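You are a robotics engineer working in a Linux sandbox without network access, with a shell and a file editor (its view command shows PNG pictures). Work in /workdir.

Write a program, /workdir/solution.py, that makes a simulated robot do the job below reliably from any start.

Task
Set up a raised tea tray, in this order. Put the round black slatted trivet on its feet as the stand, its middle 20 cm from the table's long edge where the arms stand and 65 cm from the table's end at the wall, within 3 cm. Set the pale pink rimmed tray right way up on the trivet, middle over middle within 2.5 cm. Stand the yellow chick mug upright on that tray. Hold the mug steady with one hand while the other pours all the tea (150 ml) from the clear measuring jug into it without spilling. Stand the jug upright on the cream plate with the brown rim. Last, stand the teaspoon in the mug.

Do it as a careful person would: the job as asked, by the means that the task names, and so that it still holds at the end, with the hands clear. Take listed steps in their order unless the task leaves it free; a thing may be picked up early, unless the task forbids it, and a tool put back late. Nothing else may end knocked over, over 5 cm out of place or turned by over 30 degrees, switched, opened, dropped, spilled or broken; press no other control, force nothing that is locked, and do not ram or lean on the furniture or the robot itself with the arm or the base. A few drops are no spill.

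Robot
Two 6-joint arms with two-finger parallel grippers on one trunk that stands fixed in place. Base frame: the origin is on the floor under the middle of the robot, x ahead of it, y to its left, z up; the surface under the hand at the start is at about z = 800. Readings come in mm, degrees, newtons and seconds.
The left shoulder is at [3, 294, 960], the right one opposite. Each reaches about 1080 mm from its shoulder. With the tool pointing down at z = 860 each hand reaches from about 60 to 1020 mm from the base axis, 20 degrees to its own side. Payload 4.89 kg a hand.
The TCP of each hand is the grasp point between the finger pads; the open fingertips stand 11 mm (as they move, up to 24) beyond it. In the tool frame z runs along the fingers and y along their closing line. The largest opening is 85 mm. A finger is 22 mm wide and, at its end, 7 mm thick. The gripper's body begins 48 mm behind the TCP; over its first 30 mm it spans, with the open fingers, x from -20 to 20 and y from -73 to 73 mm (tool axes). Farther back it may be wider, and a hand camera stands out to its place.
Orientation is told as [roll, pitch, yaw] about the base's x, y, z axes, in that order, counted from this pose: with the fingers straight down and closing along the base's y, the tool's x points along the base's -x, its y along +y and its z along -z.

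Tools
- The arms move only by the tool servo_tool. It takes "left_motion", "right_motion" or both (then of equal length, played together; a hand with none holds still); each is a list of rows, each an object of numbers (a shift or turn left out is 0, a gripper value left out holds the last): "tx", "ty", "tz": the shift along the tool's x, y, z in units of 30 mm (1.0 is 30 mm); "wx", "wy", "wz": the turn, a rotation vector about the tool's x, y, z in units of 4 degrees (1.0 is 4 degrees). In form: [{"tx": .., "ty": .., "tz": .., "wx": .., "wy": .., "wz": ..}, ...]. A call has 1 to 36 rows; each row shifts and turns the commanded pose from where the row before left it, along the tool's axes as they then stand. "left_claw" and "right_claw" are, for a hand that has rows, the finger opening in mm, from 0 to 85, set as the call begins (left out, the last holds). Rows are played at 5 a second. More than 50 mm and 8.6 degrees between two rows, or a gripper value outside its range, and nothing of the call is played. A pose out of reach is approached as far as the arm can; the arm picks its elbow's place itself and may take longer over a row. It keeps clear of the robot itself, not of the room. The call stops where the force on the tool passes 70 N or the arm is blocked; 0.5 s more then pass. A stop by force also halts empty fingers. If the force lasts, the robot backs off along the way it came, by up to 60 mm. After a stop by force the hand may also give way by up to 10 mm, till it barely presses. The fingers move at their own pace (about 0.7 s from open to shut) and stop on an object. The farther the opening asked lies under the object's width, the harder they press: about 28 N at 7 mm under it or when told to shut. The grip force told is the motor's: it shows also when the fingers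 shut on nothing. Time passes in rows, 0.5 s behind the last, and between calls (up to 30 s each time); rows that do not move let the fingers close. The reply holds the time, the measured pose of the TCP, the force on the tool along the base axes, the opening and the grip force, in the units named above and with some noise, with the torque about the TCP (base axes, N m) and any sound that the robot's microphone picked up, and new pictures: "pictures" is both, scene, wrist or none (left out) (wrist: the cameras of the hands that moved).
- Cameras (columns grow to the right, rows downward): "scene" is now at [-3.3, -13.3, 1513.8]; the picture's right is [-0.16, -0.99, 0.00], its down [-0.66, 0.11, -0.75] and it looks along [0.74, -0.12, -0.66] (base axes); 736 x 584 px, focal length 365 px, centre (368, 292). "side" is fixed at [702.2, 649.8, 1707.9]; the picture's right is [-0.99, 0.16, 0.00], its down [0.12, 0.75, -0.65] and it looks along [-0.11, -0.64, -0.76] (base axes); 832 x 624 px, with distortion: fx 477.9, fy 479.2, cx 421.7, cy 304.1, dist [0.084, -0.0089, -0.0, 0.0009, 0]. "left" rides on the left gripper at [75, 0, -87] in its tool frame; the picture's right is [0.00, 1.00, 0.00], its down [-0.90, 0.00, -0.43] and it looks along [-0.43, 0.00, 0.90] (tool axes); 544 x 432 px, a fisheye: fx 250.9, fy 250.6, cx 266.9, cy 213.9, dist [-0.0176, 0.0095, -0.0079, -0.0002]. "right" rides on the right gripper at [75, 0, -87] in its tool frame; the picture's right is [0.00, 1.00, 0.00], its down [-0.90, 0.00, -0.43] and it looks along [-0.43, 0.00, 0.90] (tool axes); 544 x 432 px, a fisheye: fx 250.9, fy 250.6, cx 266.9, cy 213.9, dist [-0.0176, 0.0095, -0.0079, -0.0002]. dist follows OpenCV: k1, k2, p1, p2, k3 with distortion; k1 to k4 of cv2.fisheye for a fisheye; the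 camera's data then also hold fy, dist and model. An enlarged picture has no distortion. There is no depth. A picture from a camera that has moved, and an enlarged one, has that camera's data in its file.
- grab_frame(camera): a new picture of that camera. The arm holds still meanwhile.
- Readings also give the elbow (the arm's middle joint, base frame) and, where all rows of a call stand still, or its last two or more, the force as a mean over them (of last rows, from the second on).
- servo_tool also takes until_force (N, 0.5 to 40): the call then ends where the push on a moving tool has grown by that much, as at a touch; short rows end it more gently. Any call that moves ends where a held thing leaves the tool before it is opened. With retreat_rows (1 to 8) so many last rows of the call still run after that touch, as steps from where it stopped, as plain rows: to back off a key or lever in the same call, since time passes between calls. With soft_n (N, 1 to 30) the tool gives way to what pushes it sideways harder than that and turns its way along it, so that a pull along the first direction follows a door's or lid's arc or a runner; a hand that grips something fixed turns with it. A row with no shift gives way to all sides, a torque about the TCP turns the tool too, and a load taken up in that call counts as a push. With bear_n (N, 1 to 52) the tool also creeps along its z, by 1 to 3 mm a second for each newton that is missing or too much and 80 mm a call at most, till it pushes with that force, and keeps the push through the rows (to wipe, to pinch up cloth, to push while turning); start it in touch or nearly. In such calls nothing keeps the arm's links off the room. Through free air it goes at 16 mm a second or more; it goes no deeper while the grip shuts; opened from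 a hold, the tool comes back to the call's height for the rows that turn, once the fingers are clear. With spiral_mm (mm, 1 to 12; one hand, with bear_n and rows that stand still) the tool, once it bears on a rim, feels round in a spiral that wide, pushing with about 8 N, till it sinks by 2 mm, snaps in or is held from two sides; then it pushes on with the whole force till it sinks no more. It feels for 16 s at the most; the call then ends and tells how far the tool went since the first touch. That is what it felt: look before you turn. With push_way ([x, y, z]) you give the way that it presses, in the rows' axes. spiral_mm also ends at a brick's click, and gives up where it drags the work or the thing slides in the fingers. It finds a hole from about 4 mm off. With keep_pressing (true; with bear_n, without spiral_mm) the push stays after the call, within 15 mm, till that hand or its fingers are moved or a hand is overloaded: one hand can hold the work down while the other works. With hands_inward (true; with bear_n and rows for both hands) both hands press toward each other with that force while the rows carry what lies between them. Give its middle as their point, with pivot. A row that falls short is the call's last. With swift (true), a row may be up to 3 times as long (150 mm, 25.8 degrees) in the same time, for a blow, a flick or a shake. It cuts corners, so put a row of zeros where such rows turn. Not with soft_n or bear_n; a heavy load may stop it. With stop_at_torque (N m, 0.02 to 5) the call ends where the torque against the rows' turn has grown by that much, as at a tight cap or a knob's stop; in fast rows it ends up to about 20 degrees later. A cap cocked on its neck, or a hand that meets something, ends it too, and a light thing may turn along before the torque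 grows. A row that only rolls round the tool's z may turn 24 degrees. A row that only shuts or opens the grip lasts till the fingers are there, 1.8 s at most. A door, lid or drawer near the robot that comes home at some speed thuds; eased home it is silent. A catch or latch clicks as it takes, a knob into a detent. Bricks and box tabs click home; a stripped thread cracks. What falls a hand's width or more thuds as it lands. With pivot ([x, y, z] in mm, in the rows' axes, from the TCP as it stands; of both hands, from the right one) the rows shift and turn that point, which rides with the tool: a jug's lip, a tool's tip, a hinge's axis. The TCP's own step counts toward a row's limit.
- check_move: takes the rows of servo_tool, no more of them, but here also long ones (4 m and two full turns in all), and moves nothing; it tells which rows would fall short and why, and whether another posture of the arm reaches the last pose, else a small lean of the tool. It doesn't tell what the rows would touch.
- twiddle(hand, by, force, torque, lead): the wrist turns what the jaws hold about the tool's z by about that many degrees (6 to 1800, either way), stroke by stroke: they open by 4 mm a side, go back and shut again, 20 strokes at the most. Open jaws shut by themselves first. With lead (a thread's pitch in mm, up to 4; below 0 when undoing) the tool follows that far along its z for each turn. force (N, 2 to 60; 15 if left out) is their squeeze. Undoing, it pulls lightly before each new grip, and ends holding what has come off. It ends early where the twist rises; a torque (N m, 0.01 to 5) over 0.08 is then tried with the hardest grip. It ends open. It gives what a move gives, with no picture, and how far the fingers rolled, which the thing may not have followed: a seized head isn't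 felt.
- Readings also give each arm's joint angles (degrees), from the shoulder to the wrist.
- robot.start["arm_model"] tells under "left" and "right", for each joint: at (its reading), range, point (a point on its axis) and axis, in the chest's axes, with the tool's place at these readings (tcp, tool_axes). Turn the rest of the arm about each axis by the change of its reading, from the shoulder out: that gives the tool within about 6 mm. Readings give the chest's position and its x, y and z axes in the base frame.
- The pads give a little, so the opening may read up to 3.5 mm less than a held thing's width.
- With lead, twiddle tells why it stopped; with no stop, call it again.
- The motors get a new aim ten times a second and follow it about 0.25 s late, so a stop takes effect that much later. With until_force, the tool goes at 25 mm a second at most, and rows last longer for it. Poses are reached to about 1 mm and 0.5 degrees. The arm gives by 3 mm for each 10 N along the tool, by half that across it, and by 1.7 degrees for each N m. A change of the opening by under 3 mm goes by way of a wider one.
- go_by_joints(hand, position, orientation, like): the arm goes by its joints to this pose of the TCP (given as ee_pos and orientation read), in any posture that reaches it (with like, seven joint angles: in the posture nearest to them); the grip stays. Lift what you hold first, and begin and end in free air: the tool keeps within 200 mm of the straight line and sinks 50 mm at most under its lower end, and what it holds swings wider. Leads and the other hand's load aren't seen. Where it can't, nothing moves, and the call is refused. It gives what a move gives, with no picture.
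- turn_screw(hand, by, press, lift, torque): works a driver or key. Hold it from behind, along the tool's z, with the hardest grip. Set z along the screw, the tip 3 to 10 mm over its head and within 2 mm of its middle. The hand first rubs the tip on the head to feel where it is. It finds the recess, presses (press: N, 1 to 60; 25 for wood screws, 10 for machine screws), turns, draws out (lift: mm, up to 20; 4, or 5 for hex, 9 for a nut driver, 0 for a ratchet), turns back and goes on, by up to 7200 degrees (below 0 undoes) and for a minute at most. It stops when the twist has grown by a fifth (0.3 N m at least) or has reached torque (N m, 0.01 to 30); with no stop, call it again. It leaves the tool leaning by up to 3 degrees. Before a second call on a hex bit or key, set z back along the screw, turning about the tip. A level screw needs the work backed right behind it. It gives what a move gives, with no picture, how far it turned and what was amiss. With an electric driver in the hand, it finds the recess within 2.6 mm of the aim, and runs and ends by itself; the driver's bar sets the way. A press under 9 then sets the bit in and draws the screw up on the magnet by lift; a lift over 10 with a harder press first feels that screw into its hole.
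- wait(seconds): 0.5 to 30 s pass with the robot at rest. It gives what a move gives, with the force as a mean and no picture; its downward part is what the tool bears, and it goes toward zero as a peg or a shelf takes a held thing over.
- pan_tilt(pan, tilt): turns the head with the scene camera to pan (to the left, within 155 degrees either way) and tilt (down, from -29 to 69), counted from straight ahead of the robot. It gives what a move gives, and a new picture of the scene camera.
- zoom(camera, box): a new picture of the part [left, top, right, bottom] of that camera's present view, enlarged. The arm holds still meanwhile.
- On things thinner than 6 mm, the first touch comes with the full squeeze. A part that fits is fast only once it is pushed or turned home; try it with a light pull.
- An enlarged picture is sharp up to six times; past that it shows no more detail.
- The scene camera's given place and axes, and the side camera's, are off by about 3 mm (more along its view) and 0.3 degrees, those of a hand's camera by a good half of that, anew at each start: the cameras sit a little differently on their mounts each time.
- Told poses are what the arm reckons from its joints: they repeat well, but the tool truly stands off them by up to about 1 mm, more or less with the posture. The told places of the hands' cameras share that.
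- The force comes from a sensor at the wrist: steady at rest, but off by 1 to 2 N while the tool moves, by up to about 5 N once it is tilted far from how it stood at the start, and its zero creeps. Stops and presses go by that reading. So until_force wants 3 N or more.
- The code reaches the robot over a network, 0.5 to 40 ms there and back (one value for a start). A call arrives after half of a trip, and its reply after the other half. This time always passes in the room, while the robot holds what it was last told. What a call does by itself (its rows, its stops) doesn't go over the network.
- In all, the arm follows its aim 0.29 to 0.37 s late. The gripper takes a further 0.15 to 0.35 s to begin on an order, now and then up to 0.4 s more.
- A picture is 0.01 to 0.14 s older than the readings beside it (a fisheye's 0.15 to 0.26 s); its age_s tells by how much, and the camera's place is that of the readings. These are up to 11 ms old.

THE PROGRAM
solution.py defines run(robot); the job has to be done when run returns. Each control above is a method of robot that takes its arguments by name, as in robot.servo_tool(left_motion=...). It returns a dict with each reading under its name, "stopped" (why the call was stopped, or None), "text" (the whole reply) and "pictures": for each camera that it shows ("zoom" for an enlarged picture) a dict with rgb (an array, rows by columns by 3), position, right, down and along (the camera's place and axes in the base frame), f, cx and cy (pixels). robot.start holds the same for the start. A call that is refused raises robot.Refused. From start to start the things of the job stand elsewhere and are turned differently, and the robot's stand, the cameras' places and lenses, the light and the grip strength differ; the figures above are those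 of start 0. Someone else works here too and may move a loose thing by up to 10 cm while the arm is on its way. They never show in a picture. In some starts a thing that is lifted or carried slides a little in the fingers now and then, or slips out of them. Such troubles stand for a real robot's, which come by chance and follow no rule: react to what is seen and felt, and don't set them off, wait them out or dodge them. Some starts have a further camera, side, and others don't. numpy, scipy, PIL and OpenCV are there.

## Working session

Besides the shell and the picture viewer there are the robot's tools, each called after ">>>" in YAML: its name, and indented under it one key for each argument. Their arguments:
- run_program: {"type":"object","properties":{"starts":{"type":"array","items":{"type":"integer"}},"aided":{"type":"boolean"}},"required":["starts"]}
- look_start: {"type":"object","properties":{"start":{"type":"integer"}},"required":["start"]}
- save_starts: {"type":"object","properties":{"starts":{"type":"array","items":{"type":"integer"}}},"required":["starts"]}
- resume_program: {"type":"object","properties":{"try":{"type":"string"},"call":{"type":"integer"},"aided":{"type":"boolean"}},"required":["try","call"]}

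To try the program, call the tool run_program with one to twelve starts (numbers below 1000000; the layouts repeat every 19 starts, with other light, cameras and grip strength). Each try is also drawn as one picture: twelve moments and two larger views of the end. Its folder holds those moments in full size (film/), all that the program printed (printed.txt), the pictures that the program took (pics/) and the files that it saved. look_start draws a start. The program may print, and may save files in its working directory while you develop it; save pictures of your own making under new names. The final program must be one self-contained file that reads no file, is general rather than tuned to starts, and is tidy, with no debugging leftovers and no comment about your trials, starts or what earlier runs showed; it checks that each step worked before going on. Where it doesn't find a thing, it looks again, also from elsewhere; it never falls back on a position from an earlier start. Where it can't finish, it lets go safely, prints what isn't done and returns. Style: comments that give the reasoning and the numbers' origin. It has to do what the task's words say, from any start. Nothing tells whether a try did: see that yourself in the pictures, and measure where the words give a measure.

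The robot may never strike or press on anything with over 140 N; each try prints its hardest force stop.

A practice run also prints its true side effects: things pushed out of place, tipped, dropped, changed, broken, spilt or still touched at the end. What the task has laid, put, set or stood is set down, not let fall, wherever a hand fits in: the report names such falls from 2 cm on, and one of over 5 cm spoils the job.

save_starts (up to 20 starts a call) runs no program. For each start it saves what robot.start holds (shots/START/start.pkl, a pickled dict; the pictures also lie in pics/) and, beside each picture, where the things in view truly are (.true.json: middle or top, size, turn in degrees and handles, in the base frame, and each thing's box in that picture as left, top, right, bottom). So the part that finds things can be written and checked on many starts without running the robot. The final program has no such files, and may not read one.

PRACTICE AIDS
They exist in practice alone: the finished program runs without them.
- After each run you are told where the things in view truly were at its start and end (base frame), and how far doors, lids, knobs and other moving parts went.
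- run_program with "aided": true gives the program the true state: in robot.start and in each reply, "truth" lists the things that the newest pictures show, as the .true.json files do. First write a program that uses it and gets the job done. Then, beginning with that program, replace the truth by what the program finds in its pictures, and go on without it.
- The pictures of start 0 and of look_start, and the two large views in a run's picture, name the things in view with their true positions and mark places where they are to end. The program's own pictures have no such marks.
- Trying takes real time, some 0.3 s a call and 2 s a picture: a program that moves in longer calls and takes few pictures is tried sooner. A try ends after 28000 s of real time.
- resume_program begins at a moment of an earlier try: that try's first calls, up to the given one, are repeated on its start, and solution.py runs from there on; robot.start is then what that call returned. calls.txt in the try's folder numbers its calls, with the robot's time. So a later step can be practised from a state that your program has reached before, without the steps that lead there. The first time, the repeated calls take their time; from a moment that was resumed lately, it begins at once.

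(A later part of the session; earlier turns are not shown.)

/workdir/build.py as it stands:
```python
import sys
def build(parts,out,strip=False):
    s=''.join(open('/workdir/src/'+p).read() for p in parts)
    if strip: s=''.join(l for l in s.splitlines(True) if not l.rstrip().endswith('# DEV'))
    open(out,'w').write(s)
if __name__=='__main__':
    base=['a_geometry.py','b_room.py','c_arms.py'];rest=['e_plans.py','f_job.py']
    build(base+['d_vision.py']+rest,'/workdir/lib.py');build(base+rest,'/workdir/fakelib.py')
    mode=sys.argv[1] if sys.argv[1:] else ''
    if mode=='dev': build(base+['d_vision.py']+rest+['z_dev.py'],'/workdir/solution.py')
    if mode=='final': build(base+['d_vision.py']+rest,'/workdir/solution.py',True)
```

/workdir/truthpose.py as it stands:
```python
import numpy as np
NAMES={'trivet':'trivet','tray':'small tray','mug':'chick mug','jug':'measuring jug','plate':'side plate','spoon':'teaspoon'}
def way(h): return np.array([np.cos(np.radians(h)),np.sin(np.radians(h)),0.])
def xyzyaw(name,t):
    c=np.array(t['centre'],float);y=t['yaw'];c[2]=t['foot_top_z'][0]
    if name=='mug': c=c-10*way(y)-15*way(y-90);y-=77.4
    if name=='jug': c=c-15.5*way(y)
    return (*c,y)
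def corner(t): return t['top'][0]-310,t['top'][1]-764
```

```bash
cd /workdir && cat src/e_plans.py
```

```text
# ------------------------------------------------------------------------------------ planning

APPROACH = 70.0  # the last straight stretch along the fingers, onto a thing and off it again
HOVER = 25.0  # how high over its place a load stops for a last look before it is lowered
RUN_UP = 15.0  # how far behind the trivet the fingers come down
POINTING_DOWN = [("right", 1), ("left", 1)]  # the arms and postures for a grip from above
POURING_ARM = ("left", -1)
CARRY_HEIGHTS = np.array([22.0, 36.0, 50.0, 65.0, 80.0, 110.0, 150.0])  # the lowest that is free is used

# Ways to take a thing: the tool's poses in the thing's frame, how little each is liked, the opening
# to come with, and the least and the most that the gap may read once the fingers have it.
Grasps = namedtuple("Grasps", "poses costs opening gaps")
Grip = namedtuple("Grip", "hand posture pose opening gaps")


def rim_pinch(angle, radius, height, flare, lean, flip):
    """One finger on either side of a wall that flares outward, the pads' middle at that height."""
    return placed(0, 0, 0, angle) @ at(radius, 0, height) @ spin("y", flare) @ aim(90.0, lean, flip) @ at(z=-12.0)


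def tray_grasps():
    """The middle of a long side, where the tray's weight has the shortest lever."""
    angle, lean, flip = grid((90, -90), np.arange(-30, 31, 10), (0, 1))
    # The lowest corner of a pad stays 7 mm over the table, clear of the tray's floor too.
    height = 7.0 + 12.0 * np.cos(np.radians(lean)) + 11.0 * np.abs(np.sin(np.radians(lean)))
    return Grasps(rim_pinch(angle, TRAY_HALF_WIDTH - 2.5, height, 15.0, lean, flip), 2.0 * np.abs(lean), 22.0, (1.0, 9.0))


def mug_grasps():
    """The rim, away from the handle: the body is wider than the gripper opens."""
    angle, lean, flip = grid(np.arange(45, 316, 15), np.arange(-40, 41, 10), (0, 1))
    return Grasps(rim_pinch(angle, MUG_RIM - 3.0, MUG_HEIGHT - 12.0, 0.0, lean, flip), 0.6 * np.abs(lean), 36.0, (2.0, 14.0))


def jug_rim_grasps():
    """The rim between handle and spout; good for moving the jug, though not for pouring."""
    angle, lean, flip = grid(np.r_[45:136:15, 225:316:15], np.arange(-40, 41, 10), (0, 1))
    return Grasps(rim_pinch(angle, JUG_RIM - 2.0, JUG_HEIGHT - 15.0, 4.0, lean, flip), 0.6 * np.abs(lean), 36.0, (1.0, 12.0))


def jug_hook_grasps():
    """From the side, one finger through the handle just under its top, as a hand holds a jug.

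    The pads lie flat on the handle's 10 mm thick leg, 96 mm from the jug's axis. The TCP stops
    9 mm short of the leg's middle, or the inner knuckle would meet the jug's wall.
    """
    heading, lean = grid((-90, 90), (90, 75))
    return Grasps(at(96.0, 0.0, 104.0) @ aim(heading, lean, True) @ at(z=-9.0), 90.0 - lean, 33.0, (6.0, 18.0))


def mug_handle_grasps():
    """Across the outermost part of the handle, from the side and above, leaving the mouth free."""
    lean, flip = grid((50, 60), (0, 1))
    return Grasps(at(82.0, 0.0, 72.0) @ aim(180.0, lean, flip), lean - 50.0, 45.0, (8.0, 24.0))


def spoon_grasps(leans):
    """Across the handle 25 mm behind the middle, where it arches off the table.

    A pad's lowest corner is on the table. A lean above 0 points the fingers toward the bowl.
    """
    lean, flip = grid(leans, (0, 1))
    corner = at(-11.0 * np.sign(lean) * (1 - 2 * flip), 0.0, -fingertip(0.0))
    return Grasps(at(-25.0, 0.0, 0.5) @ aim(0.0, lean, flip) @ corner, 0.0 * lean, 28.0, (1.0, 13.0))


FROM_ABOVE = {"tray": tray_grasps(), "mug": mug_grasps(), "jug": jug_rim_grasps(),
              "spoon": spoon_grasps(range(-40, 41, 20))}


def pour_path(mug, heading):
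    """The jug's poses from upright beside the mug to empty, its spout toward the heading.

    Tea 23 mm deep reaches the lip at a tilt of about 68 degrees and is gone by 90. So by 62 the
    lip is in its place, 20 mm over the rim and 12 mm short of the axis to allow for the stream's
    throw. Before that it is further back and higher, to keep the jug off the mug and the tray.
    """
    tilt = np.arange(0.0, 106.0)
    early = np.clip(1.0 - tilt / 62.0, 0.0, 1.0)
    lip = at(-12.0 - 78.0 * early, 0.0, MUG_HEIGHT + 20.0 + 62.0 * np.sqrt(early * (2.0 - early)))
    return placed(*place_of(mug), heading) @ lip @ spin("y", tilt) @ placed(-JUG_LIP, 0.0, -JUG_HEIGHT, 180.0)


class Planner:
    """Chooses among the ways to look at, take and carry a thing."""

    def __init__(self, arms, room):
        self.arms, self.room = arms, room

    def effort(self, hand, posture, poses):
        """How far the joints have to go; changing the posture counts as a long way."""
        apart = np.abs(joints_for(poses, hand, posture)[0] - self.arms.joints(hand)).max(-1)
        return 0.1 * apart + 20.0 * (posture != self.arms.posture(hand))

    def viewpoint(self, hand, point, distance, slant):
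        """The cost and the tool pose of the best view down on a point, at about that slant."""
        tilt, heading, roll = grid(range(0, 49, 12), range(0, 360, 30), range(0, 360, 30))
        sight = at(*point) @ spin("z", heading) @ spin("y", 180.0 - tilt) @ spin("z", roll)
        # The point shows 10 degrees off the picture's middle, on the side away from the fingers.
        poses = sight @ at(z=-distance) @ spin("y", -10.0) @ inv(CAMERA_IN_TOOL)
        spare = self.arms.spare(hand, 1, poses, WIDE_OPEN)
        costs = np.abs(tilt - slant) - 0.5 * spare + self.effort(hand, 1, poses)
        costs[spare < 5.0] = np.inf
        return costs.min(), poses[costs.argmin()]

    def room_to_grip(self, hand, posture, tools, opening, touching):
        """The room to spare for coming to these tool poses along the fingers, or leaving them."""
        return np.minimum(self.arms.spare(hand, posture, tools, opening, touching),
                          self.arms.spare(hand, posture, backed(tools, APPROACH), WIDE_OPEN, touching))

    def grips(self, name, pose, grasps, arms):
        """The grips that reach a thing in this pose, with their costs, the best first."""
        found, tools = [], pose @ grasps.poses
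        for hand, posture in arms:
            spare = self.room_to_grip(hand, posture, tools, grasps.opening, (name, "table"))
            costs = grasps.costs - 2.0 * spare + self.effort(hand, posture, tools)
            found += [(costs[i], Grip(hand, posture, grasps.poses[i], grasps.opening, grasps.gaps))
                      for i in np.flatnonzero(spare >= 0)]
        return sorted(found, key=first)

    def carry_path(self, name, grip, start, end):
        """The tool's path that takes an upright thing low over the table to the end pose, or None."""
        leg = (place_of(end) - place_of(start)) * [1, 1, 0]
        turn = wrapped(yaw_of(end) - yaw_of(start))
        clear = 30.0 if name == "tray" else 20.0  # a tray held by its rim sags on the far side
        for bow, turn in [(b, t) for b in (0, 70, -70, 150, -150) for t in (turn, turn - 360.0 * np.sign(turn))]:
            share = np.linspace(0, 1, int(max((norm(leg) + 2 * abs(bow)) / 12.0, abs(turn) / 4.0)) + 2)
            spots = place_of(start) + np.outer(share, leg) + np.outer(bow * np.sin(np.pi * share), way(heading_of(leg) + 90))
            if bow and not self.room.over_table(spots).all():  # a load that slips has to land on it
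                continue
            level = placed(spots[:, 0], spots[:, 1], TABLE_Z, yaw_of(start) + turn * share)
            layers = raised(level[:, None], CARRY_HEIGHTS)
            q, free = joints_for(layers @ grip.pose, grip.hand, grip.posture)
            if free.max(1).min() < 0 or np.abs(np.diff(q[:, 2], axis=0)).max() > 30.0:
                continue
            room = self.room.clearance(balls_at(layers, LOADS[name]), (name,))
            # It may stand close by the wall; then the room asked for grows as it comes away.
            away = 0.2 * norm(leg) * share[:, None] - 1.0
            needed = np.minimum(clear, np.minimum(room[0].max() + away, room[-1].max() + away[::-1]))
            fits = (room >= needed) & (self.arms.spare(grip.hand, grip.posture, layers @ grip.pose, grip.gaps[1], (name,)) >= 0)
            if not fits.any(1).all():
                continue
            height = uniform_filter1d(maximum_filter1d(CARRY_HEIGHTS[fits.argmax(1)], 7), 7)
            level = raised(level, height)
            path = np.concatenate([line(start, level[0]), level, line(level[-1], end)]) @ grip.pose
            if self.arms.path_spare(grip.hand, grip.posture, path, grip.gaps[1], (name, "table")) >= 0:
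                return path
        return None

    def transfer(self, name, grips, start, targets, costs):
        """The best of the grips with the best of the target poses that it can be carried to."""
        options = []
        for cost, grip in grips[:80]:
            tools = targets @ grip.pose
            spare = self.room_to_grip(grip.hand, grip.posture, tools, grip.opening, (name, "table"))
            q = joints_for(np.concatenate([tools, [start @ grip.pose]]), grip.hand, grip.posture)[0]
            total = cost + costs - 2.0 * spare + 0.1 * np.abs(q[:-1] - q[-1]).max(-1)
            options += [(total[i], grip, targets[i]) for i in np.argsort(np.where(spare >= 0, total, np.inf))[:12]
                        if spare[i] >= 0]
        for _, grip, target in sorted(options, key=first)[:60]:
            if self.carry_path(name, grip, start, raised(target, HOVER)) is not None:
                return grip, target
        raise Trouble(f"no grip takes the {name} to its place")

    def free_spots(self, name):
        """Upright poses on the bare table, and their costs, to set a thing down in."""
        here = self.room.things[name]
        spots = self.room.on_table(*grid(range(110, 540, 60), range(200, 1130, 60), range(0, 360, 30)))
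        room = self.room.clearance(balls_at(spots, LOADS[name]), (name, "table"))
        costs = 0.1 * (level_distance(spots, here) + angle_between(spots, here)) - 0.3 * np.minimum(room, 100.0)
        return spots[room > 30.0], costs[room > 30.0]

    def better_spots(self, name, wanted, arm, works):
        """Poses on the table, and their costs, from which one of the wanted grasps works."""
        spots, costs = self.free_spots(name)
        tools = spots[:, None] @ wanted.poses
        spare = self.room_to_grip(*arm, tools, wanted.opening, (name, "table")).max(1, initial=0.0)
        costs = np.where(spare > 15.0, costs - 3.0 * spare, np.inf)
        good = [i for i in np.argsort(costs)[:40] if np.isfinite(costs[i]) and works(spots[i])]
        if not good:
            raise Trouble(f"no place on the table gives a better hold on the {name}")
        # Where no grip gets it that far, a spot on the way will do for now.
        poor = 200.0 + level_distance(spots, spots[good[0]]) + 0.5 * angle_between(spots, spots[good[0]])
        rest = np.argsort(poor)[:300]
        return np.concatenate([spots[good], spots[rest]]), np.concatenate([costs[good], poor[rest]])

    def push(self, trivet, goal):
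        """The hand, and its poses at both ends, for pushing the trivet to the goal.

        Where no hand gets behind it, or something is in its way, it is first pushed aslant.
        """
        # Fingers 85 apart meet the edge 79.3 behind the middle; their front corners are put there,
        # level with the ring. They may stand askew of the course and lean, to get by things.
        askew, lean, flip = grid((0, -15, 15), (0, 15, -15, -30), (0, 1))
        corners = at(-79.3 + 8.0 * np.tan(np.radians(np.minimum(lean, 0.0))), 0.0, 9.0)
        behind = spin("z", askew) @ corners @ aim(0.0, lean, flip) @ at(11.0 - 22.0 * flip, 0.0, -11.0)
        leg = place_of(goal) - place_of(trivet)
        for veer in (0.0, 25.0, -25.0, 50.0, -50.0, 75.0, -75.0):
            course = placed(*place_of(trivet), heading_of(leg) + veer)
            length = norm(leg) if veer == 0.0 else 50.0
            swept = balls_at(line(course, course @ at(length))[1:], balls(ring(82.0, 10.0, 24), 8.0))
            if self.room.clearance(swept, ("trivet", "table")).min() < 0:
                continue
            options = []
            for (hand, posture), i in product(POINTING_DOWN, range(len(behind))):
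                start, end = course @ at(np.array([-RUN_UP, length])) @ behind[i]
                path = line(raised(start, APPROACH), start, end)
                spare = self.arms.path_spare(hand, posture, path, WIDE_OPEN, ("trivet", "table"))
                cost = abs(askew[i]) + 2.0 * abs(lean[i]) - 2.0 * spare + self.effort(hand, posture, start)
                if spare >= 0:
                    options.append((cost, hand, start, end))
            if options:
                return min(options, key=first)[1:]
        raise Trouble("no hand can push the trivet toward its place")

    def pours(self, hooks, holder):
        """The ways to pour with these grasps on the jug: (cost, the grasp's index, the jug's poses)."""
        found, (hand, posture) = [], POURING_ARM
        for heading in np.arange(0.0, 360.0, 15.0):
            path = pour_path(self.room.things["mug"], heading)
            jug = balls_at(path[::3], LOADS["jug"])
            room = min(distance_to_balls(jug, self.arms.planned_shape(holder)).min() - 15.0,
                       self.room.clearance(jug, ("jug", "mug")).min() - 5.0)
            for i, pose in enumerate(hooks.poses):
                spare = min(room, self.arms.path_spare(hand, posture, path[::3] @ pose, hooks.gaps[1], ("jug",)))
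                if spare >= 0:
                    found.append((-3.0 * spare, i, path))
        return found

    def pour_from(self, jug, hooks, pours):
        """The best grip on a jug in this pose, and the pour that it can be carried to, or None."""
        options = [(cost + extra + 0.1 * abs(wrapped(yaw_of(path[0]) - yaw_of(jug))), grip, path)
                   for cost, grip in self.grips("jug", jug, hooks, [POURING_ARM])
                   for extra, i, path in pours if np.array_equal(hooks.poses[i], grip.pose)]
        for _, grip, path in sorted(options, key=first)[:8]:
            if self.carry_path("jug", grip, jug, path[0]) is not None:
                return grip, path
        return None

    def spoon_into_mug(self, grips):
        """The best of the grips on the spoon and the tool's pose that stands it in the mug, or None."""
        # Bowl down and 12 degrees off the vertical, with the fingers coming in over the middle.
        floor = placed(*place_of(raised(self.room.things["mug"], MUG_FLOOR)), np.arange(0.0, 360.0, 15.0))
        targets = floor @ at(10.0) @ spin("y", 78.0) @ at(-SPOON_HALF_LENGTH, 0.0, -8.0)
        options = []
        for cost, grip in grips:
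            tools, start = targets @ grip.pose, self.room.things["spoon"] @ grip.pose
            spare = np.minimum(*(self.arms.spare(grip.hand, grip.posture, raised(tools, height), grip.opening, ("mug",))
                                 for height in (0.0, MUG_HEIGHT + HOVER)))
            q = joints_for(np.concatenate([tools, [start]]), grip.hand, grip.posture)[0]
            costs = cost - 2.0 * spare + 0.1 * np.abs(q[:-1] - q[-1]).max(-1)
            options += [(costs[i], grip, tools[i]) for i in np.flatnonzero(spare >= 0)]
        return min(options, key=first)[1:] if options else None
```

```bash
cd /workdir && cat src/f_job.py src/z_dev.py
```

```text
# ------------------------------------------------------------------------------------ the job

TRIVET_PLACE = (200.0, 650.0)  # from the table's long edge and from its end at the wall
HANDLE_HEADING = -100.0  # the mug's handle points at the right arm, away from the pouring hand
# How high the top of each thing is, and from how far a hand's camera has all of it in view.
# They are sought in this order, so that the plate's dark rim is not taken for the trivet's ring.
VIEWS = {"plate": (PLATE_HEIGHT, 280.0), "trivet": (TRIVET_HEIGHT, 280.0),
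         "tray": (TRAY_HEIGHT, 320.0), "mug": (MUG_HEIGHT, 200.0), "jug": (JUG_HEIGHT, 220.0),
         "spoon": (10.0, 230.0)}


class Handling:
    """Finding, taking and putting down the things."""

    def __init__(self, robot):
        self.room = Room()
        self.things = self.room.things
        self.arms = Arms(robot, self.room)
        self.plan = Planner(self.arms, self.room)
        self.eyes = Eyes(robot, self.arms, self.room)
        self.gripping = self.arms.gripping
        self.measured = set()  # the things measured from above since they were last touched
        self.tea_seen = self.spoon_seen = False  # in the mug, when it was last measured
        self.misses = Counter()  # failed tries at a thing since it was last gripped
        self.doubted = {}  # where a thing was thought to be when a close look missed it

    def clear_view(self):
        self.arms.park(*HANDS)

    def look_down(self, point, distance, slant=0.0):
        """A picture of a point from above, by whichever free hand gets the better view."""
        cost, pose, hand = min(((*self.plan.viewpoint(hand, point, distance, slant), hand)
                                for hand in HANDS if not self.gripping[hand]), key=first)
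        if not np.isfinite(cost):
            return self.eyes.from_head(point, distance)
        self.arms.travel(hand, pose, 1)
        return self.eyes.from_hand(hand)

    def table_views(self, corner):
        """Pictures of the table's corner from different places, taken as they are needed."""
        self.clear_view()
        yield self.eyes.from_hand("right")
        yield self.eyes.from_head(corner + [200.0, 380.0, 0.0])
        for shift in at(np.array([90.0, 0.0, 150.0]), np.array([40.0, 150.0, 120.0])):
            self.arms.travel("right", shift @ PARK["right"], 1)
            yield self.eyes.from_hand("right")

    def find_table(self):
        """Find the table's corner at the wall, somewhere ahead and to the right: two views must agree."""
        guess, corners = at(400.0, -600.0, TABLE_Z), []
        for picture in self.table_views(place_of(guess)):
            corner = picture.table_corner(guess, 380.0)
            if corner is None:
                continue
            for earlier in corners:
                if level_distance(earlier @ at(*TRIVET_PLACE), corner @ at(*TRIVET_PLACE)) < 20.0:
                    return between(earlier, corner, 0.5)
            corners.append(corner)
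        raise Trouble("the table's corner at the wall was not found")

    def search(self, names):
        """Look over the table with the head, in three overlapping parts. Tells what was found."""
        self.clear_view()
        points = place_of(self.room.on_table(330.0, np.array([200.0, 620.0, 1040.0])))
        pictures, found = [self.eyes.from_head(point + 40.0 * UP, 450.0) for point in points], []
        for name in names:
            fits = [self.eyes.locate(name, *view, 450.0) for view in zip(pictures, points)]
            if any(fits):
                self.things[name] = max(filter(None, fits), key=first)[1]
                found.append(name)
        return found

    def places_to_look(self, name):
        """Points and slants: where a thing was, where the head sees it, and all over the table.

        The view that led to a miss may mislead again, so each miss changes the slant.
        """
        slant = 12.0 * (self.misses[name] % 3)
        if name in self.things:
            yield place_of(self.things[name]), slant
        if self.search([name]):
            yield place_of(self.things[name]), slant
        if name in self.things:
            yield place_of(self.things[name]), 0.0 if slant else 24.0
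        for y, x in zip(*grid(range(150, 1200, 250), (160, 440))):
            yield place_of(self.room.on_table(x, y)), 0.0

    def measure(self, name):
        """The pose of a thing, measured from above unless that is done and still holds."""
        if name in self.measured:
            return self.things[name]
        top, distance = VIEWS[name]
        for point, slant in self.places_to_look(name):
            for _ in range(2):  # once more if it shows far off the middle of the picture
                picture = self.look_down(point + top * UP, distance + 2.0 * slant, slant)
                fit = self.eyes.locate(name, picture, point, 220.0)
                if fit is None:
                    break
                self.things[name] = fit[1]
                if norm(place_of(fit[1]) - point) < 45.0:
                    self.measured.add(name)
                    self.note_surroundings(name, picture)
                    return fit[1]
                point = place_of(fit[1])
        raise Trouble(f"the {name} was not found")

    def note_surroundings(self, name, picture):
        """The picture that measures a thing also shows what is under it, and what is in the mug."""
        if name == "mug":
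            self.tea_seen, self.spoon_seen = self.eyes.look_into_mug(picture)
        bearer = self.room.support(name, place_of(self.things[name]))[0]
        if bearer in ("tray", "plate"):
            self.confirm(bearer, picture)

    def confirm(self, name, picture, must_show=True):
        """Look at a thing while coming to it: someone may have moved it since it was measured."""
        known = self.things[name]
        if name in self.doubted and level_distance(self.doubted[name], known) < 8.0:
            return  # close looks miss it here, though the better one from above finds it
        shows, elsewhere = self.eyes.recheck(name, picture)
        if elsewhere is not None:
            self.things[name] = elsewhere
        if elsewhere is not None or (must_show and not shows):
            self.doubted[name] = known
            self.measured.discard(name)
            raise Trouble(f"the {name} is no longer seen where it was")

    def reach_for(self, hand, name, stops):
        """Creep through the stops toward a thing, with a look before each stretch and at the end."""
        for stop in stops:
            self.confirm(name, self.eyes.from_hand(hand))
            met = self.arms.feel(hand, stop, 6.0)
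            if met and norm(place_of(self.arms.aimed[hand] - stops[-1])) > 5.0:
                self.measured.discard(name)
                raise Trouble(f"the fingers met something on their way to the {name}")
        self.confirm(name, self.eyes.from_hand(hand))

    def close_on(self, name, grip):
        """Bring the fingers round a thing and close them on it, or else back off again."""
        arms, hand, goal = self.arms, grip.hand, self.things[name] @ grip.pose
        # The spoon's handle is so low that the fingers come straight down and feel for the table.
        stops = raised(goal, np.array([70.0, 35.0, 8.0])) if name == "spoon" else backed(
            goal, APPROACH * np.array([1.0, 0.5, 0.0]))
        arms.travel(hand, stops[0], grip.posture)
        arms.set_fingers(hand, grip.opening)
        try:
            self.reach_for(hand, name, stops[1:])
            self.measured.discard(name)
            if name == "spoon":
                arms.feel(hand, raised(goal, -8.0), 3.0)
                arms.go(hand, raised(arms.aimed[hand], 0.5))
            arms.set_fingers(hand, 0.0)
            self.check_grip(name, grip)
        except Trouble:
            self.misses[name] += 1
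            arms.set_fingers(hand, grip.opening)
            arms.go(hand, stops[0], step=15.0)
            raise
        self.gripping[hand], self.misses[name] = grip, 0

    def check_grip(self, name, grip):
        gap = self.arms.gap(grip.hand)
        if not grip.gaps[0] <= gap <= grip.gaps[1]:
            raise Trouble(f"the {name} is not between the fingers (gap {gap:.1f} mm)")

    def take(self, name, grip):
        self.close_on(name, grip)
        self.arms.holding[grip.hand] = (name, grip.pose)
        self.arms.go(grip.hand, raised(self.arms.aimed[grip.hand], 18.0), step=6.0)
        self.check_grip(name, grip)

    def confirm_under(self, hand, name):
        """A last look at what a load is to stand on or in, from two sides: the load hides much."""
        point = place_of(self.things[name])
        for picture in (self.eyes.from_hand(hand), self.eyes.from_head(point, 250.0)):
            self.confirm(name, picture, must_show=False)

    def held_pose(self, hand):
        return self.arms.aimed[hand] @ inv(self.arms.holding[hand][1])

    def carry(self, hand, end):
        name = self.arms.holding[hand][0]
        path = self.plan.carry_path(name, self.gripping[hand], self.held_pose(hand), end)
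        if path is None:
            raise Trouble(f"there is no free way for the {name}")
        self.arms.follow(hand, path, step=20.0, turn=5.0)
        self.check_grip(name, self.gripping[hand])

    def set_down(self, hand, target):
        """Carry the held thing to the target, lower it till it stands, and let go."""
        name, grasp = self.arms.holding[hand]
        self.carry(hand, raised(target, HOVER))
        bearer = self.room.support(name, place_of(target))[0]
        if bearer != "table":
            self.confirm_under(hand, bearer)
        if not self.arms.feel(hand, raised(target @ grasp, -10.0)):
            raise Trouble(f"nothing bears the {name} where it should stand")
        self.things[name] = target
        self.let_go(hand)

    def let_go(self, hand):
        arms, grip = self.arms, self.gripping[hand]
        arms.set_fingers(hand, grip.opening)
        arms.holding[hand] = self.gripping[hand] = None
        arms.go(hand, backed(arms.aimed[hand], APPROACH), step=15.0)

    def move(self, name, targets, costs):
        """Take a thing from above and set it down in one of the target poses."""
        for load in self.loads_on(name):
            self.measure(load)
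            self.move(load, *self.plan.free_spots(load))
        here = self.measure(name)
        grips = self.plan.grips(name, here, FROM_ABOVE[name], POINTING_DOWN)
        grip, target = self.plan.transfer(name, grips, here, targets, costs)
        self.take(name, grip)
        self.set_down(grip.hand, target)

    def loads_on(self, bearer):
        return [name for name, pose in self.things.items()
                if pose[2, 3] > TABLE_Z + 1.0 and self.room.support(name, place_of(pose))[0] == bearer]

    def put_back(self, hand):
        """Set a held thing down where it was taken, or at worst on whatever is under it."""
        arms, (name, grasp) = self.arms, self.arms.holding[hand]
        try:
            self.check_grip(name, self.gripping[hand])
            if name == "spoon":  # it may hang steeply, and has to be turned level in free air
                arms.travel(hand, raised(self.things[name], 45.0) @ grasp)
            self.set_down(hand, self.things[name])
        except Trouble:
            if self.gripping[hand]:
                now = self.held_pose(hand)
                self.things[name] = self.room.at_rest(name, now)  # it will be looked for there
                if arms.gap(hand) >= self.gripping[hand].gaps[0]:
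                    arms.feel(hand, raised(arms.aimed[hand], TABLE_Z - 10.0 - now[2, 3]))

    def release(self):
        """Set down whatever is still held, and let go with both hands."""
        for hand in sorted(HANDS, key=lambda hand: not self.arms.holding[hand]):
            if self.arms.holding[hand]:
                self.put_back(hand)
            if self.gripping[hand]:
                self.let_go(hand)


class Job(Handling):
    """The steps. Each tells whether it is seen to be done, and if not, works toward that."""

    def __init__(self, robot):
        super().__init__(robot)
        self.jug_tipped = self.spoon_brought = False

    def trivet_step(self):
        if self.room.corner is None:
            self.room.corner = self.find_table()
            self.search(VIEWS)
        goal, trivet = self.room.on_table(*TRIVET_PLACE), self.measure("trivet")
        # The task allows 30 mm. It is worth getting closer only while the trivet is bare.
        if level_distance(trivet, goal) < (20.0 if self.loads_on("trivet") else 8.0):
            return True
        for load in self.loads_on("trivet"):
            self.measure(load)
            self.move(load, *self.plan.free_spots(load))
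        self.push_trivet(*self.plan.push(trivet, goal))
        return False

    def push_trivet(self, hand, start, end):
        """The trivet is too flat to grip: two open fingers at its edge slide it, and centre it too."""
        arms = self.arms
        arms.travel(hand, raised(start, APPROACH), 1)
        try:
            self.reach_for(hand, "trivet", [raised(start, APPROACH / 2.0), start])
            self.measured.discard("trivet")
            # Sliding it takes about 3 N; far more means that it has run into something.
            blocked = arms.go(hand, end, step=5.0, until_force=15.0)
            course = unit(place_of(end) - place_of(start))
            slid = place_of(arms.aimed[hand]) - place_of(start) - RUN_UP * course
            self.things["trivet"] = at(*slid[:2]) @ self.things["trivet"]
            arms.go(hand, at(*(-10.0 * course)) @ arms.aimed[hand], step=15.0)
        finally:
            arms.go(hand, raised(arms.aimed[hand], APPROACH), step=15.0)
        if blocked:
            raise Trouble("the trivet has run into something")

    def tray_step(self):
        tray, trivet = self.measure("tray"), self.things["trivet"]
        # The task allows 25 mm.
        if level_distance(tray, trivet) < (20.0 if self.loads_on("tray") else 10.0):
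            return True
        yaw = yaw_of(self.room.corner) + np.add(*grid((90, -90), (0, -15, 15)))
        targets = placed(*place_of(raised(trivet, TRIVET_HEIGHT)), yaw)
        self.move("tray", targets, np.abs(wrapped(yaw - yaw_of(tray))))
        return False

    def mug_step(self):
        if self.gripping["right"]:
            return True
        mug, middle = self.measure("mug"), raised(self.things["tray"], TRAY_FLOOR)
        ready = self.room.jug_emptied or abs(wrapped(yaw_of(mug) - HANDLE_HEADING)) < 40.0
        if level_distance(mug, middle) < 30.0 and ready:
            return True
        # If the wrist can't turn the handle all the way, it is turned further on the tray.
        off = np.arange(-180.0, 180.0, 15.0)
        costs = 0.5 * np.abs(off) + 150.0 * (np.abs(off) > 25.0)
        self.move("mug", placed(*place_of(middle), HANDLE_HEADING + off), costs)
        return False

    def pour_step(self):
        if self.room.jug_emptied or (self.jug_tipped and self.tea_seen):
            self.room.jug_emptied = True
            return True
        arms, plan, mug = self.arms, self.plan, self.things["mug"]
        self.measure("plate")
        jug = self.measure("jug")
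        holds = plan.grips("mug", mug, mug_handle_grasps(), POINTING_DOWN[:1])
        if not holds:
            raise Trouble("the right hand can't reach the mug's handle")
        hold, hooks = holds[0][1], jug_hook_grasps()
        with arms.imagined(hold.hand, arm_shape(hold.hand, hold.posture, mug @ hold.pose, hold.opening)):
            pours = plan.pours(hooks, hold.hand)
            chosen = plan.pour_from(jug, hooks, pours)
            if chosen is None:
                wanted = hooks._replace(poses=hooks.poses[sorted({i for _, i, _ in pours})])
                spots = plan.better_spots("jug", wanted, POURING_ARM,
                                          lambda spot: plan.pour_from(spot, hooks, pours))
        if chosen is None:  # the handle is out of reach or points a bad way
            self.move("jug", *spots)
            return False
        hook, path = chosen
        self.close_on("mug", hold)
        self.take("jug", hook)
        self.carry(hook.hand, path[0])
        self.check_grip("mug", hold)
        full = arms.weigh(hook.hand)
        self.tip_jug(hook.hand, path @ hook.pose)
        self.check_grip("jug", hook)
        self.jug_tipped = True
        if full - arms.weigh(hook.hand) < 0.8:  # 150 ml weigh 1.5 N
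            raise Trouble("the jug has not got lighter by the tea's weight")
        self.room.jug_emptied = True
        return True

    def tip_jug(self, hand, path):
        """Tip the jug along the path, whose poses are one degree apart, and right it again."""
        arms = self.arms
        try:
            arms.follow(hand, path[:63], step=15.0, turn=3.0)
            arms.follow(hand, path[63:], turn=0.7)  # slowly, for a thin stream
            arms.play(hand, [path[-1]] * 15)  # three seconds for the last drops
        finally:
            reached = angle_between(path, arms.aimed[hand]).argmin()
            arms.follow(hand, path[reached::-1], step=15.0, turn=3.0)

    def jug_step(self):
        hand, plate = POURING_ARM[0], self.measure("plate")
        targets = placed(*place_of(raised(plate, PLATE_FLOOR)), np.arange(0.0, 360.0, 15.0))
        if self.arms.holding[hand]:
            grips = [(0.0, self.gripping[hand])]
            self.set_down(hand, self.plan.transfer("jug", grips, self.held_pose(hand), targets, 0.0)[1])
            self.release()
        elif level_distance(self.measure("jug"), plate) < 15.0:
            return True
        else:
            self.move("jug", targets, 0.0)
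        return False

    def spoon_step(self):
        if self.spoon_brought and self.spoon_seen:
            return True
        arms, steep = self.arms, spoon_grasps((30, 40, 50))
        spoon = self.measure("spoon")
        chosen = self.plan.spoon_into_mug(self.plan.grips("spoon", spoon, steep, POINTING_DOWN))
        if chosen is None:  # it lies so that the fingers can't lean toward its bowl
            self.move("spoon", *self.plan.better_spots("spoon", steep, POINTING_DOWN[0], lambda spot: True))
            return False
        grip, goal = chosen
        hand = grip.hand
        self.take("spoon", grip)
        arms.go(hand, raised(arms.aimed[hand], 25.0), step=12.0)
        self.check_grip("spoon", grip)
        self.spoon_brought = True
        self.measured.discard("mug")  # however this ends, the next round looks into the mug
        over = raised(goal, MUG_HEIGHT + HOVER)
        arms.travel(hand, over)
        self.check_grip("spoon", grip)
        self.confirm_under(hand, "mug")
        arms.feel(hand, raised(goal, -8.0), 3.0)
        if arms.aimed[hand][2, 3] > goal[2, 3] + 40.0:
            arms.go(hand, over, step=15.0)
            raise Trouble("the spoon met something before the mug's floor")
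        del self.things["spoon"]
        self.let_go(hand)
        return False


def run(robot):
    job = Job(robot)
    steps = {"put the trivet in its place": job.trivet_step,
             "set the tray on the trivet": job.tray_step,
             "stand the mug on the tray": job.mug_step,
             "pour the tea into the mug": job.pour_step,
             "stand the jug on the plate": job.jug_step,
             "stand the spoon in the mug": job.spoon_step}
    # Each round goes through the steps from the first, so one that has come undone is done again.
    rounds, troubled, to_do = Counter(), False, list(steps)
    while to_do and rounds[to_do[0]] < 8:
        try:
            if troubled:
                job.release()
            troubled, to_do = False, list(steps)
            while to_do and steps[to_do[0]]():
                to_do.pop(0)
        except (Trouble, robot.Refused) as trouble:
            print(f"Trying to {to_do[0]}: {trouble}.")
            troubled = True
        rounds.update(to_do[:1])
    for ending in (job.release, job.clear_view):
        try:
            ending()
        except (Trouble, robot.Refused) as trouble:
            print(f"Taking the hands away: {trouble}.")
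    if job.room.jug_emptied and not job.tea_seen:
        to_do.append("pour the tea into the mug (the jug is empty, but no tea shows in the mug)")
    print("Not done: " + "; ".join(to_do) + "." if to_do else "All steps are done.")


# ---- development logging (not part of the final program)
import pickle as _pickle, time as _time, sys as _sys
_sys.path.insert(0, '/workdir')
import truthpose as _tp
_run = run
_CENTRE = dict(tray=[0, 0, 10], mug=[16.8, 6.5, 57], jug=[15.5, 0, 72], spoon=[0, 0, 7])


class _Spy:
    def __init__(s, robot):
        s._r = robot; s.start = robot.start; s.Refused = robot.Refused; s.n = 0; s.last = robot.start
        s.log = open('log.txt', 'w'); s.truth = {}; s.T = {}; s.ref = {}

    def __getattr__(s, name):
        f = getattr(s._r, name)

        def call(**k):
            r = f(**k); s.n += 1
            fr = _sys._getframe(1); where = []; thing = None; job = None
            while fr and fr.f_code.co_name != 'run':
                if fr.f_code.co_name not in ('play', 'follow', '<genexpr>', '<listcomp>', 'go'): where.append(fr.f_code.co_name)
                if thing is None and isinstance(fr.f_locals.get('name'), str): thing = fr.f_locals['name']
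                fr = fr.f_back
            job = fr.f_locals.get('job')
            where = '>'.join(where[::-1]).replace('_step', '')
            if 'clock' in r: s.last = r
            txt = f"{s.n:3d} {s.last['clock']:6.1f} {where}"
            for h in HANDS:
                if h + '_motion' in k or k.get('hand') == h:
                    txt += f" {h[0]} n{len(k.get(h + '_motion', []))} {r[h + '_ee_pos']} {r[h + '_orientation']} F{r[h + '_force']} M{r[h + '_torque']} gap {r[h + '_finger_gap']} {r[h + '_gripper_force']}"
            if r.get('stopped'): txt += ' STOP ' + r['stopped'].replace('the force on the tool changed by as much as was asked', 'touch').split('; the comm')[0]
            txt += ''.join(' | ' + l for l in r['text'].split('\n') if 'sound' in l.lower() or 'left the' in l)
            for t in r.get('truth', []):
                if 'foot_top_z' in t and t['name'] in _tp.NAMES.values():
                    v = (t['centre'], t['yaw'], t['tilt'], t['foot_top_z'])
                    if r.get('pictures'): s.T[t['name']] = t
                    if s.truth.get(t['name']) != v:
                        s.truth[t['name']] = v; txt += f"\n        {t['name']} {v}"
            for h in HANDS:
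                held = job.arms.holding[h]
                if not held: s.ref[h] = None
                elif h + '_motion' in k:
                    t = {t['name']: t for t in r.get('truth', [])}.get(_tp.NAMES[held[0]])
                    if t:
                        T = at(*r[h + '_ee_pos']); T[:3, :3] = Rotation.from_euler('xyz', r[h + '_orientation'], degrees=True).as_matrix() @ TOOL_DOWN
                        P = T @ inv(held[1]); c = carried(inv(P), np.array([t['centre']], float))[0] - _CENTRE[held[0]]
                        txt += f"\n      @@ {held[0]} off {np.round(c).tolist()} tilt {t['tilt']} (supposed {np.degrees(np.arccos(min(P[2, 2], 1))):.0f}) gap {r[h + '_finger_gap']} low {t['foot_top_z'][0]}"
            print(txt, file=s.log, flush=True)
            for cam, c in (r.get('pictures') or {}).items():
                d = dict(c); d['rgb'] = cv2.imencode('.png', c['rgb'][:, :, ::-1])[1]
                state = dict(things=dict(job.things), corner=job.room.corner, holding=dict(job.arms.holding), emptied=job.room.jug_emptied)
                _pickle.dump(dict(cam=cam, pic=d, truth=r.get('truth'), note=(thing, where.split('>')[-2:][0]), where=where, args=k if name != 'servo_tool' else None, state=state,
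                                  readings={a: b for a, b in s.last.items() if a not in ('pictures', 'text', 'truth')}), open(f'p{s.n:03d}_{cam}.pkl', 'wb'))
            return r
        return call


def _err(spy, name, pose):
    t = spy.T.get(_tp.NAMES[name])
    txt = f"at {np.round(place_of(pose), 1).tolist()} yaw {yaw_of(pose):.1f}"
    if t is None: return txt
    T = placed(*_tp.xyzyaw(name, t))
    return txt + f" err {level_distance(pose, T):.1f} mm {wrapped(yaw_of(pose) - yaw_of(T)):.1f} deg"


def run(robot):
    spy = _Spy(robot)
    locate, recheck, corner = Eyes.locate, Eyes.recheck, Picture.table_corner
    say = lambda *a: print('      ##', *a, file=spy.log, flush=True)

    def _locate(s, name, *a):
        r = locate(s, name, *a); say('locate', name, r and f"{r[0]:.2f} {_err(spy, name, r[1])}"); return r

    def _recheck(s, name, *a):
        r = recheck(s, name, *a); say('recheck', name, np.round(s.dbg, 2), r[0], r[1] is not None and _err(spy, name, r[1]), 'known', _err(spy, name, s.room.things[name])); return r

    def _corner(s, *a):
        r = corner(s, *a); say('corner', r is not None and f"{np.round(place_of(r), 1).tolist()} {yaw_of(r):.2f} goal {np.round(place_of(r @ at(200, 650)), 1).tolist()}"); return r
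    into = Eyes.look_into_mug

    def _into(s, *a):
        r = into(s, *a); say('into', np.round(s.dbg, 2).tolist()); return r
    Eyes.look_into_mug = _into
    Eyes.locate, Eyes.recheck, Picture.table_corner = _locate, _recheck, _corner
    _run(spy)
    print('calls', spy.n, 'clock', spy.last['clock'], 'cpu', round(_time.process_time(), 1))
```

```bash
cd /workdir && cat fake.py fk.sh t29.py && python build.py && python fake.py 1065 1066 2>&1 | tail -20; python t29.py 1065
```

```text
"""kinematic stand-in for the robot, to try the planner on many layouts"""
import sys,pickle,time,os
os.environ['OMP_NUM_THREADS']='1';os.environ['OPENBLAS_NUM_THREADS']='1'
import fakelib as L
from fakelib import *
from tools_truth import truth
import truthpose as tp
class Fake:
    class Refused(Exception): pass
    def __init__(s,start):
        s.start={k:v for k,v in start.items() if k!='pictures'};s.r=dict(s.start);s.T={};s.post={h:1 for h in HANDS};s.t=0;s.tipped=False;s.calls=0
        for h in HANDS:
            s.T[h]=at(*s.r[h+'_ee_pos']);s.T[h][:3,:3]=Rotation.from_euler('xyz',s.r[h+'_orientation'],degrees=True).as_matrix()@TOOL_DOWN
    def reply(s,stopped=None):
        s.r=dict(s.r);s.calls+=1
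        for h in HANDS:
            s.r[h+'_ee_pos']=place_of(s.T[h]).tolist();s.r[h+'_orientation']=Rotation.from_matrix(s.T[h][:3,:3]@TOOL_DOWN).as_euler('xyz',degrees=True).tolist()
            s.r[h+'_joint angles']=np.insert(joints_for(s.T[h],h,s.post[h])[0],2,0).tolist()
        s.r['stopped']=stopped;s.r['clock']=s.t;return s.r
    def servo_tool(s,**k):
        for h in HANDS:
            if h+'_motion' in k:
                rows=k[h+'_motion'];assert 1<=len(rows)<=36,len(rows)
                for r in rows:
                    D=at(r['tx']*30,r['ty']*30,r['tz']*30);w=np.array([r['wx'],r['wy'],r['wz']])*4
                    assert norm(place_of(D))<=50 and norm(w)<=8.6
                    D[:3,:3]=Rotation.from_rotvec(w,degrees=True).as_matrix();s.T[h]=s.T[h]@D
                    if joints_for(s.T[h],h,s.post[h])[1]<-6: print('   !!! out of reach',h,joints_for(s.T[h],h,s.post[h]))
                s.t+=len(rows)/5+.5
                if h+'_claw' in k:
                    c=k[h+'_claw'];s.r[h+'_finger_gap']=c if c>0 else 8.5
        h='left' if 'left_motion' in k else 'right'
        s.r[h+'_force']=[0,0,0.0 if s.tipped else -1.7]
        if s.job.arms.holding[h] and s.job.arms.holding[h][0]=='jug' and (s.T[h]@inv(s.job.arms.holding[h][1]))[2,2]<0: s.tipped=True
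        if 'until_force' in k and s.job.arms.holding[h] and s.job.arms.holding[h][0]!='spoon' or 'until_force' in k and s.job.arms.holding[h] and s.T[h][2,3]<850:
            s.T[h]=raised(s.T[h],9);return s.reply('as much as was asked')
        return s.reply()
    def go_by_joints(s,hand,position,orientation,like):
        s.T[hand]=at(*position);s.T[hand][:3,:3]=Rotation.from_euler('xyz',orientation,degrees=True).as_matrix()@TOOL_DOWN;s.post[hand]=np.sign(like[5]);s.t+=3
        return s.reply()
class Eyes:
    def __init__(s,robot,arms,room): s.room=room;s.robot=robot
    def from_hand(s,*a): return s
    from_head=from_hand
    def table_corner(s,*a): return at(*s.robot.corner,800.)
    def locate(s,name,*a): return 1.0,s.room.things.get(name,s.robot.things[name])
    def look_into_mug(s,*a): return s.robot.job.jug_tipped,'spoon' not in s.room.things
    def recheck(s,*a): return True,None
    def slid(s,hand,*a): return 1.0,s.robot.job.arms.holding[hand][1]
    def __getattr__(s,n): return lambda *a,**k: True
L.Eyes=Eyes
def layout(s,jitter=None):
    T=truth(s%19);c=tp.corner(T['back table'])
    th={n:placed(*tp.xyzyaw(n,T[m])) for n,m in tp.NAMES.items()}
    if s>=19:
        rng=np.random.default_rng(s);room=Room();room.corner=at(*c,800.);room.things=th
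        for n in th:
            for k in range(100):
                d=rng.uniform(0,90)*way(rng.uniform(0,360));P=at(*d)@th[n]@spin('z',rng.uniform(0,360) if n!='tray' else rng.uniform(-8,8))
                shape=LOADS.get(n,balls(ring(75,10,16),15))
                if room.clearance(balls_at(P,shape),(n,'table'))>15 and P[0,3]>c[0]+70 and (n=='trivet' or distance_to_prisms(balls_at(P,shape),prisms_at(at(c[0]+200,c[1]+650,800.),[(0,0,0,0,90,0,20)] if n=='tray' else [(0,0,102,145,0,0,40)]))>10): th[n]=P;break
    return c,th
def play(s,verbose=True):
    r=Fake(pickle.load(open(f'shots/{s%19}/start.pkl','rb')));r.corner,r.things=layout(s if s<1000 else s%19);rng=np.random.default_rng(s);victim=[['trivet','tray','mug','jug','spoon','jug','spoon'][rng.integers(7)]] if s>=1000 else []
    log=[]
    init=L.Job.__init__
    class J(Job):
        def __init__(j,robot): init(j,robot);robot.job=j
        def mover(j,name):
            if name not in victim: return
            victim.clear()
            for k in range(100):
                P=at(*(rng.uniform(45,100)*way(rng.uniform(0,360))))@j.things[name]@spin('z',rng.uniform(-8,8))
                shape=LOADS.get(name,balls(ring(75,10,16),15))
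                if j.room.clearance(balls_at(P,shape),(name,'table'))>15 and P[0,3]>r.corner[0]+70 and P[0,3]<r.corner[0]+590:
                    j.things[name]=P;log.append('MOVED-'+name);raise Trouble('mover')
        def push_trivet(j,*a): j.mover('trivet');log.append('push');Job.push_trivet(j,*a)
        def close_on(j,name,grip):
            j.mover(name)
            T=j.things[name]@grip.pose
            log.append(f"{name}:{grip.hand[0]}{int(np.degrees(np.arccos(-T[2,2])))}");Job.close_on(j,name,grip)
    old=L.Job;L.Job=J;t=time.process_time()
    try: L.run(r)
    finally: L.Job=old
    print(s,f'robot {r.t:.0f}s calls {r.calls} cpu {time.process_time()-t:.1f}',' '.join(log),flush=True)
if __name__=='__main__':
    for s in range(int(sys.argv[1]),int(sys.argv[2])): play(s)
m=$(( ($1+$2)/2 ))
(timeout 570 python fake.py $1 $m > f1.txt 2>&1 &  timeout 570 python fake.py $m $2 > f2.txt 2>&1; wait); echo ok $(cat f1.txt f2.txt | grep -c "All steps") of $(cat f1.txt f2.txt | grep -c "robot"); cat f1.txt f2.txt | grep -v -E "mover.$|All steps" | uniq -c | grep -A1 -E "Trying|Not done|!!!|Error" | grep -v '^--' | cut -c1-200
import fake,sys,cv2,io,contextlib
from fake import *
from mont import mont
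def top(room,extra=None):
    im=np.full((560,800,3),255,np.uint8);c=place_of(room.corner)
    ys,xs=np.meshgrid(c[1]+1500-np.arange(800)*2.,c[0]+750-np.arange(560)*2.)
    pts=np.stack([xs,ys,0*xs+805,0*xs],-1)[:,:,None,:]
    im[room.over_table(pts[...,0,:3].reshape(-1,3)).reshape(560,800)]=235
    for z,col in ((810,(200,200,200)),(1130,(220,240,255))):
        pts[...,2]=z;im[distance_to_prisms(pts,prisms_at(room.corner,FURNITURE[1:]))<0]=col
    pts[...,2]=700;im[distance_to_prisms(pts,prisms_at(np.eye(4),TRUNK))<0]=100
    for th,a in ((extra or {},.3),(room.things,1)):
      for n,col in dict(trivet=(0,0,0),tray=(200,170,255),plate=(150,200,220),mug=(0,200,230),jug=(200,100,0),spoon=(0,120,0)).items():
        if n in th:
            pr=prisms_at(th[n],PRISMS[n]);pr[:,5]=0;pr[:,6]=2000;m=distance_to_prisms(pts,pr)<0;im[m]=(1-a)*im[m]+a*np.array(col)
    return im
if __name__=='__main__':
    ims=[]
    for s in map(int,sys.argv[1:]):
        keep=[];F=fake.Fake
        class G(F):
            def __init__(s,*a): F.__init__(s,*a);keep.append(s)
        fake.Fake=G
        with contextlib.redirect_stdout(io.StringIO()): fake.play(s)
        fake.Fake=F;im=top(keep[0].job.room,layout(s)[1]);cv2.putText(im,str(s),(10,40),0,1.2,(0,0,255),2);ims.append(im)
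    mont(ims,'view/a.png',3,640)
Trying to stand the spoon in the mug: mover.
Trying to stand the spoon in the mug: no grip takes the spoon to its place.
Trying to stand the spoon in the mug: no grip takes the spoon to its place.
Trying to stand the spoon in the mug: no grip takes the spoon to its place.
Trying to stand the spoon in the mug: no grip takes the spoon to its place.
Trying to stand the spoon in the mug: no grip takes the spoon to its place.
Trying to stand the spoon in the mug: no grip takes the spoon to its place.
Trying to stand the spoon in the mug: no grip takes the spoon to its place.
Not done: stand the spoon in the mug.
1065 robot 291s calls 90 cpu 9.5 push tray:r14 mug:r0 jug:r20 mug:r50 jug:l74 MOVED-spoon
```

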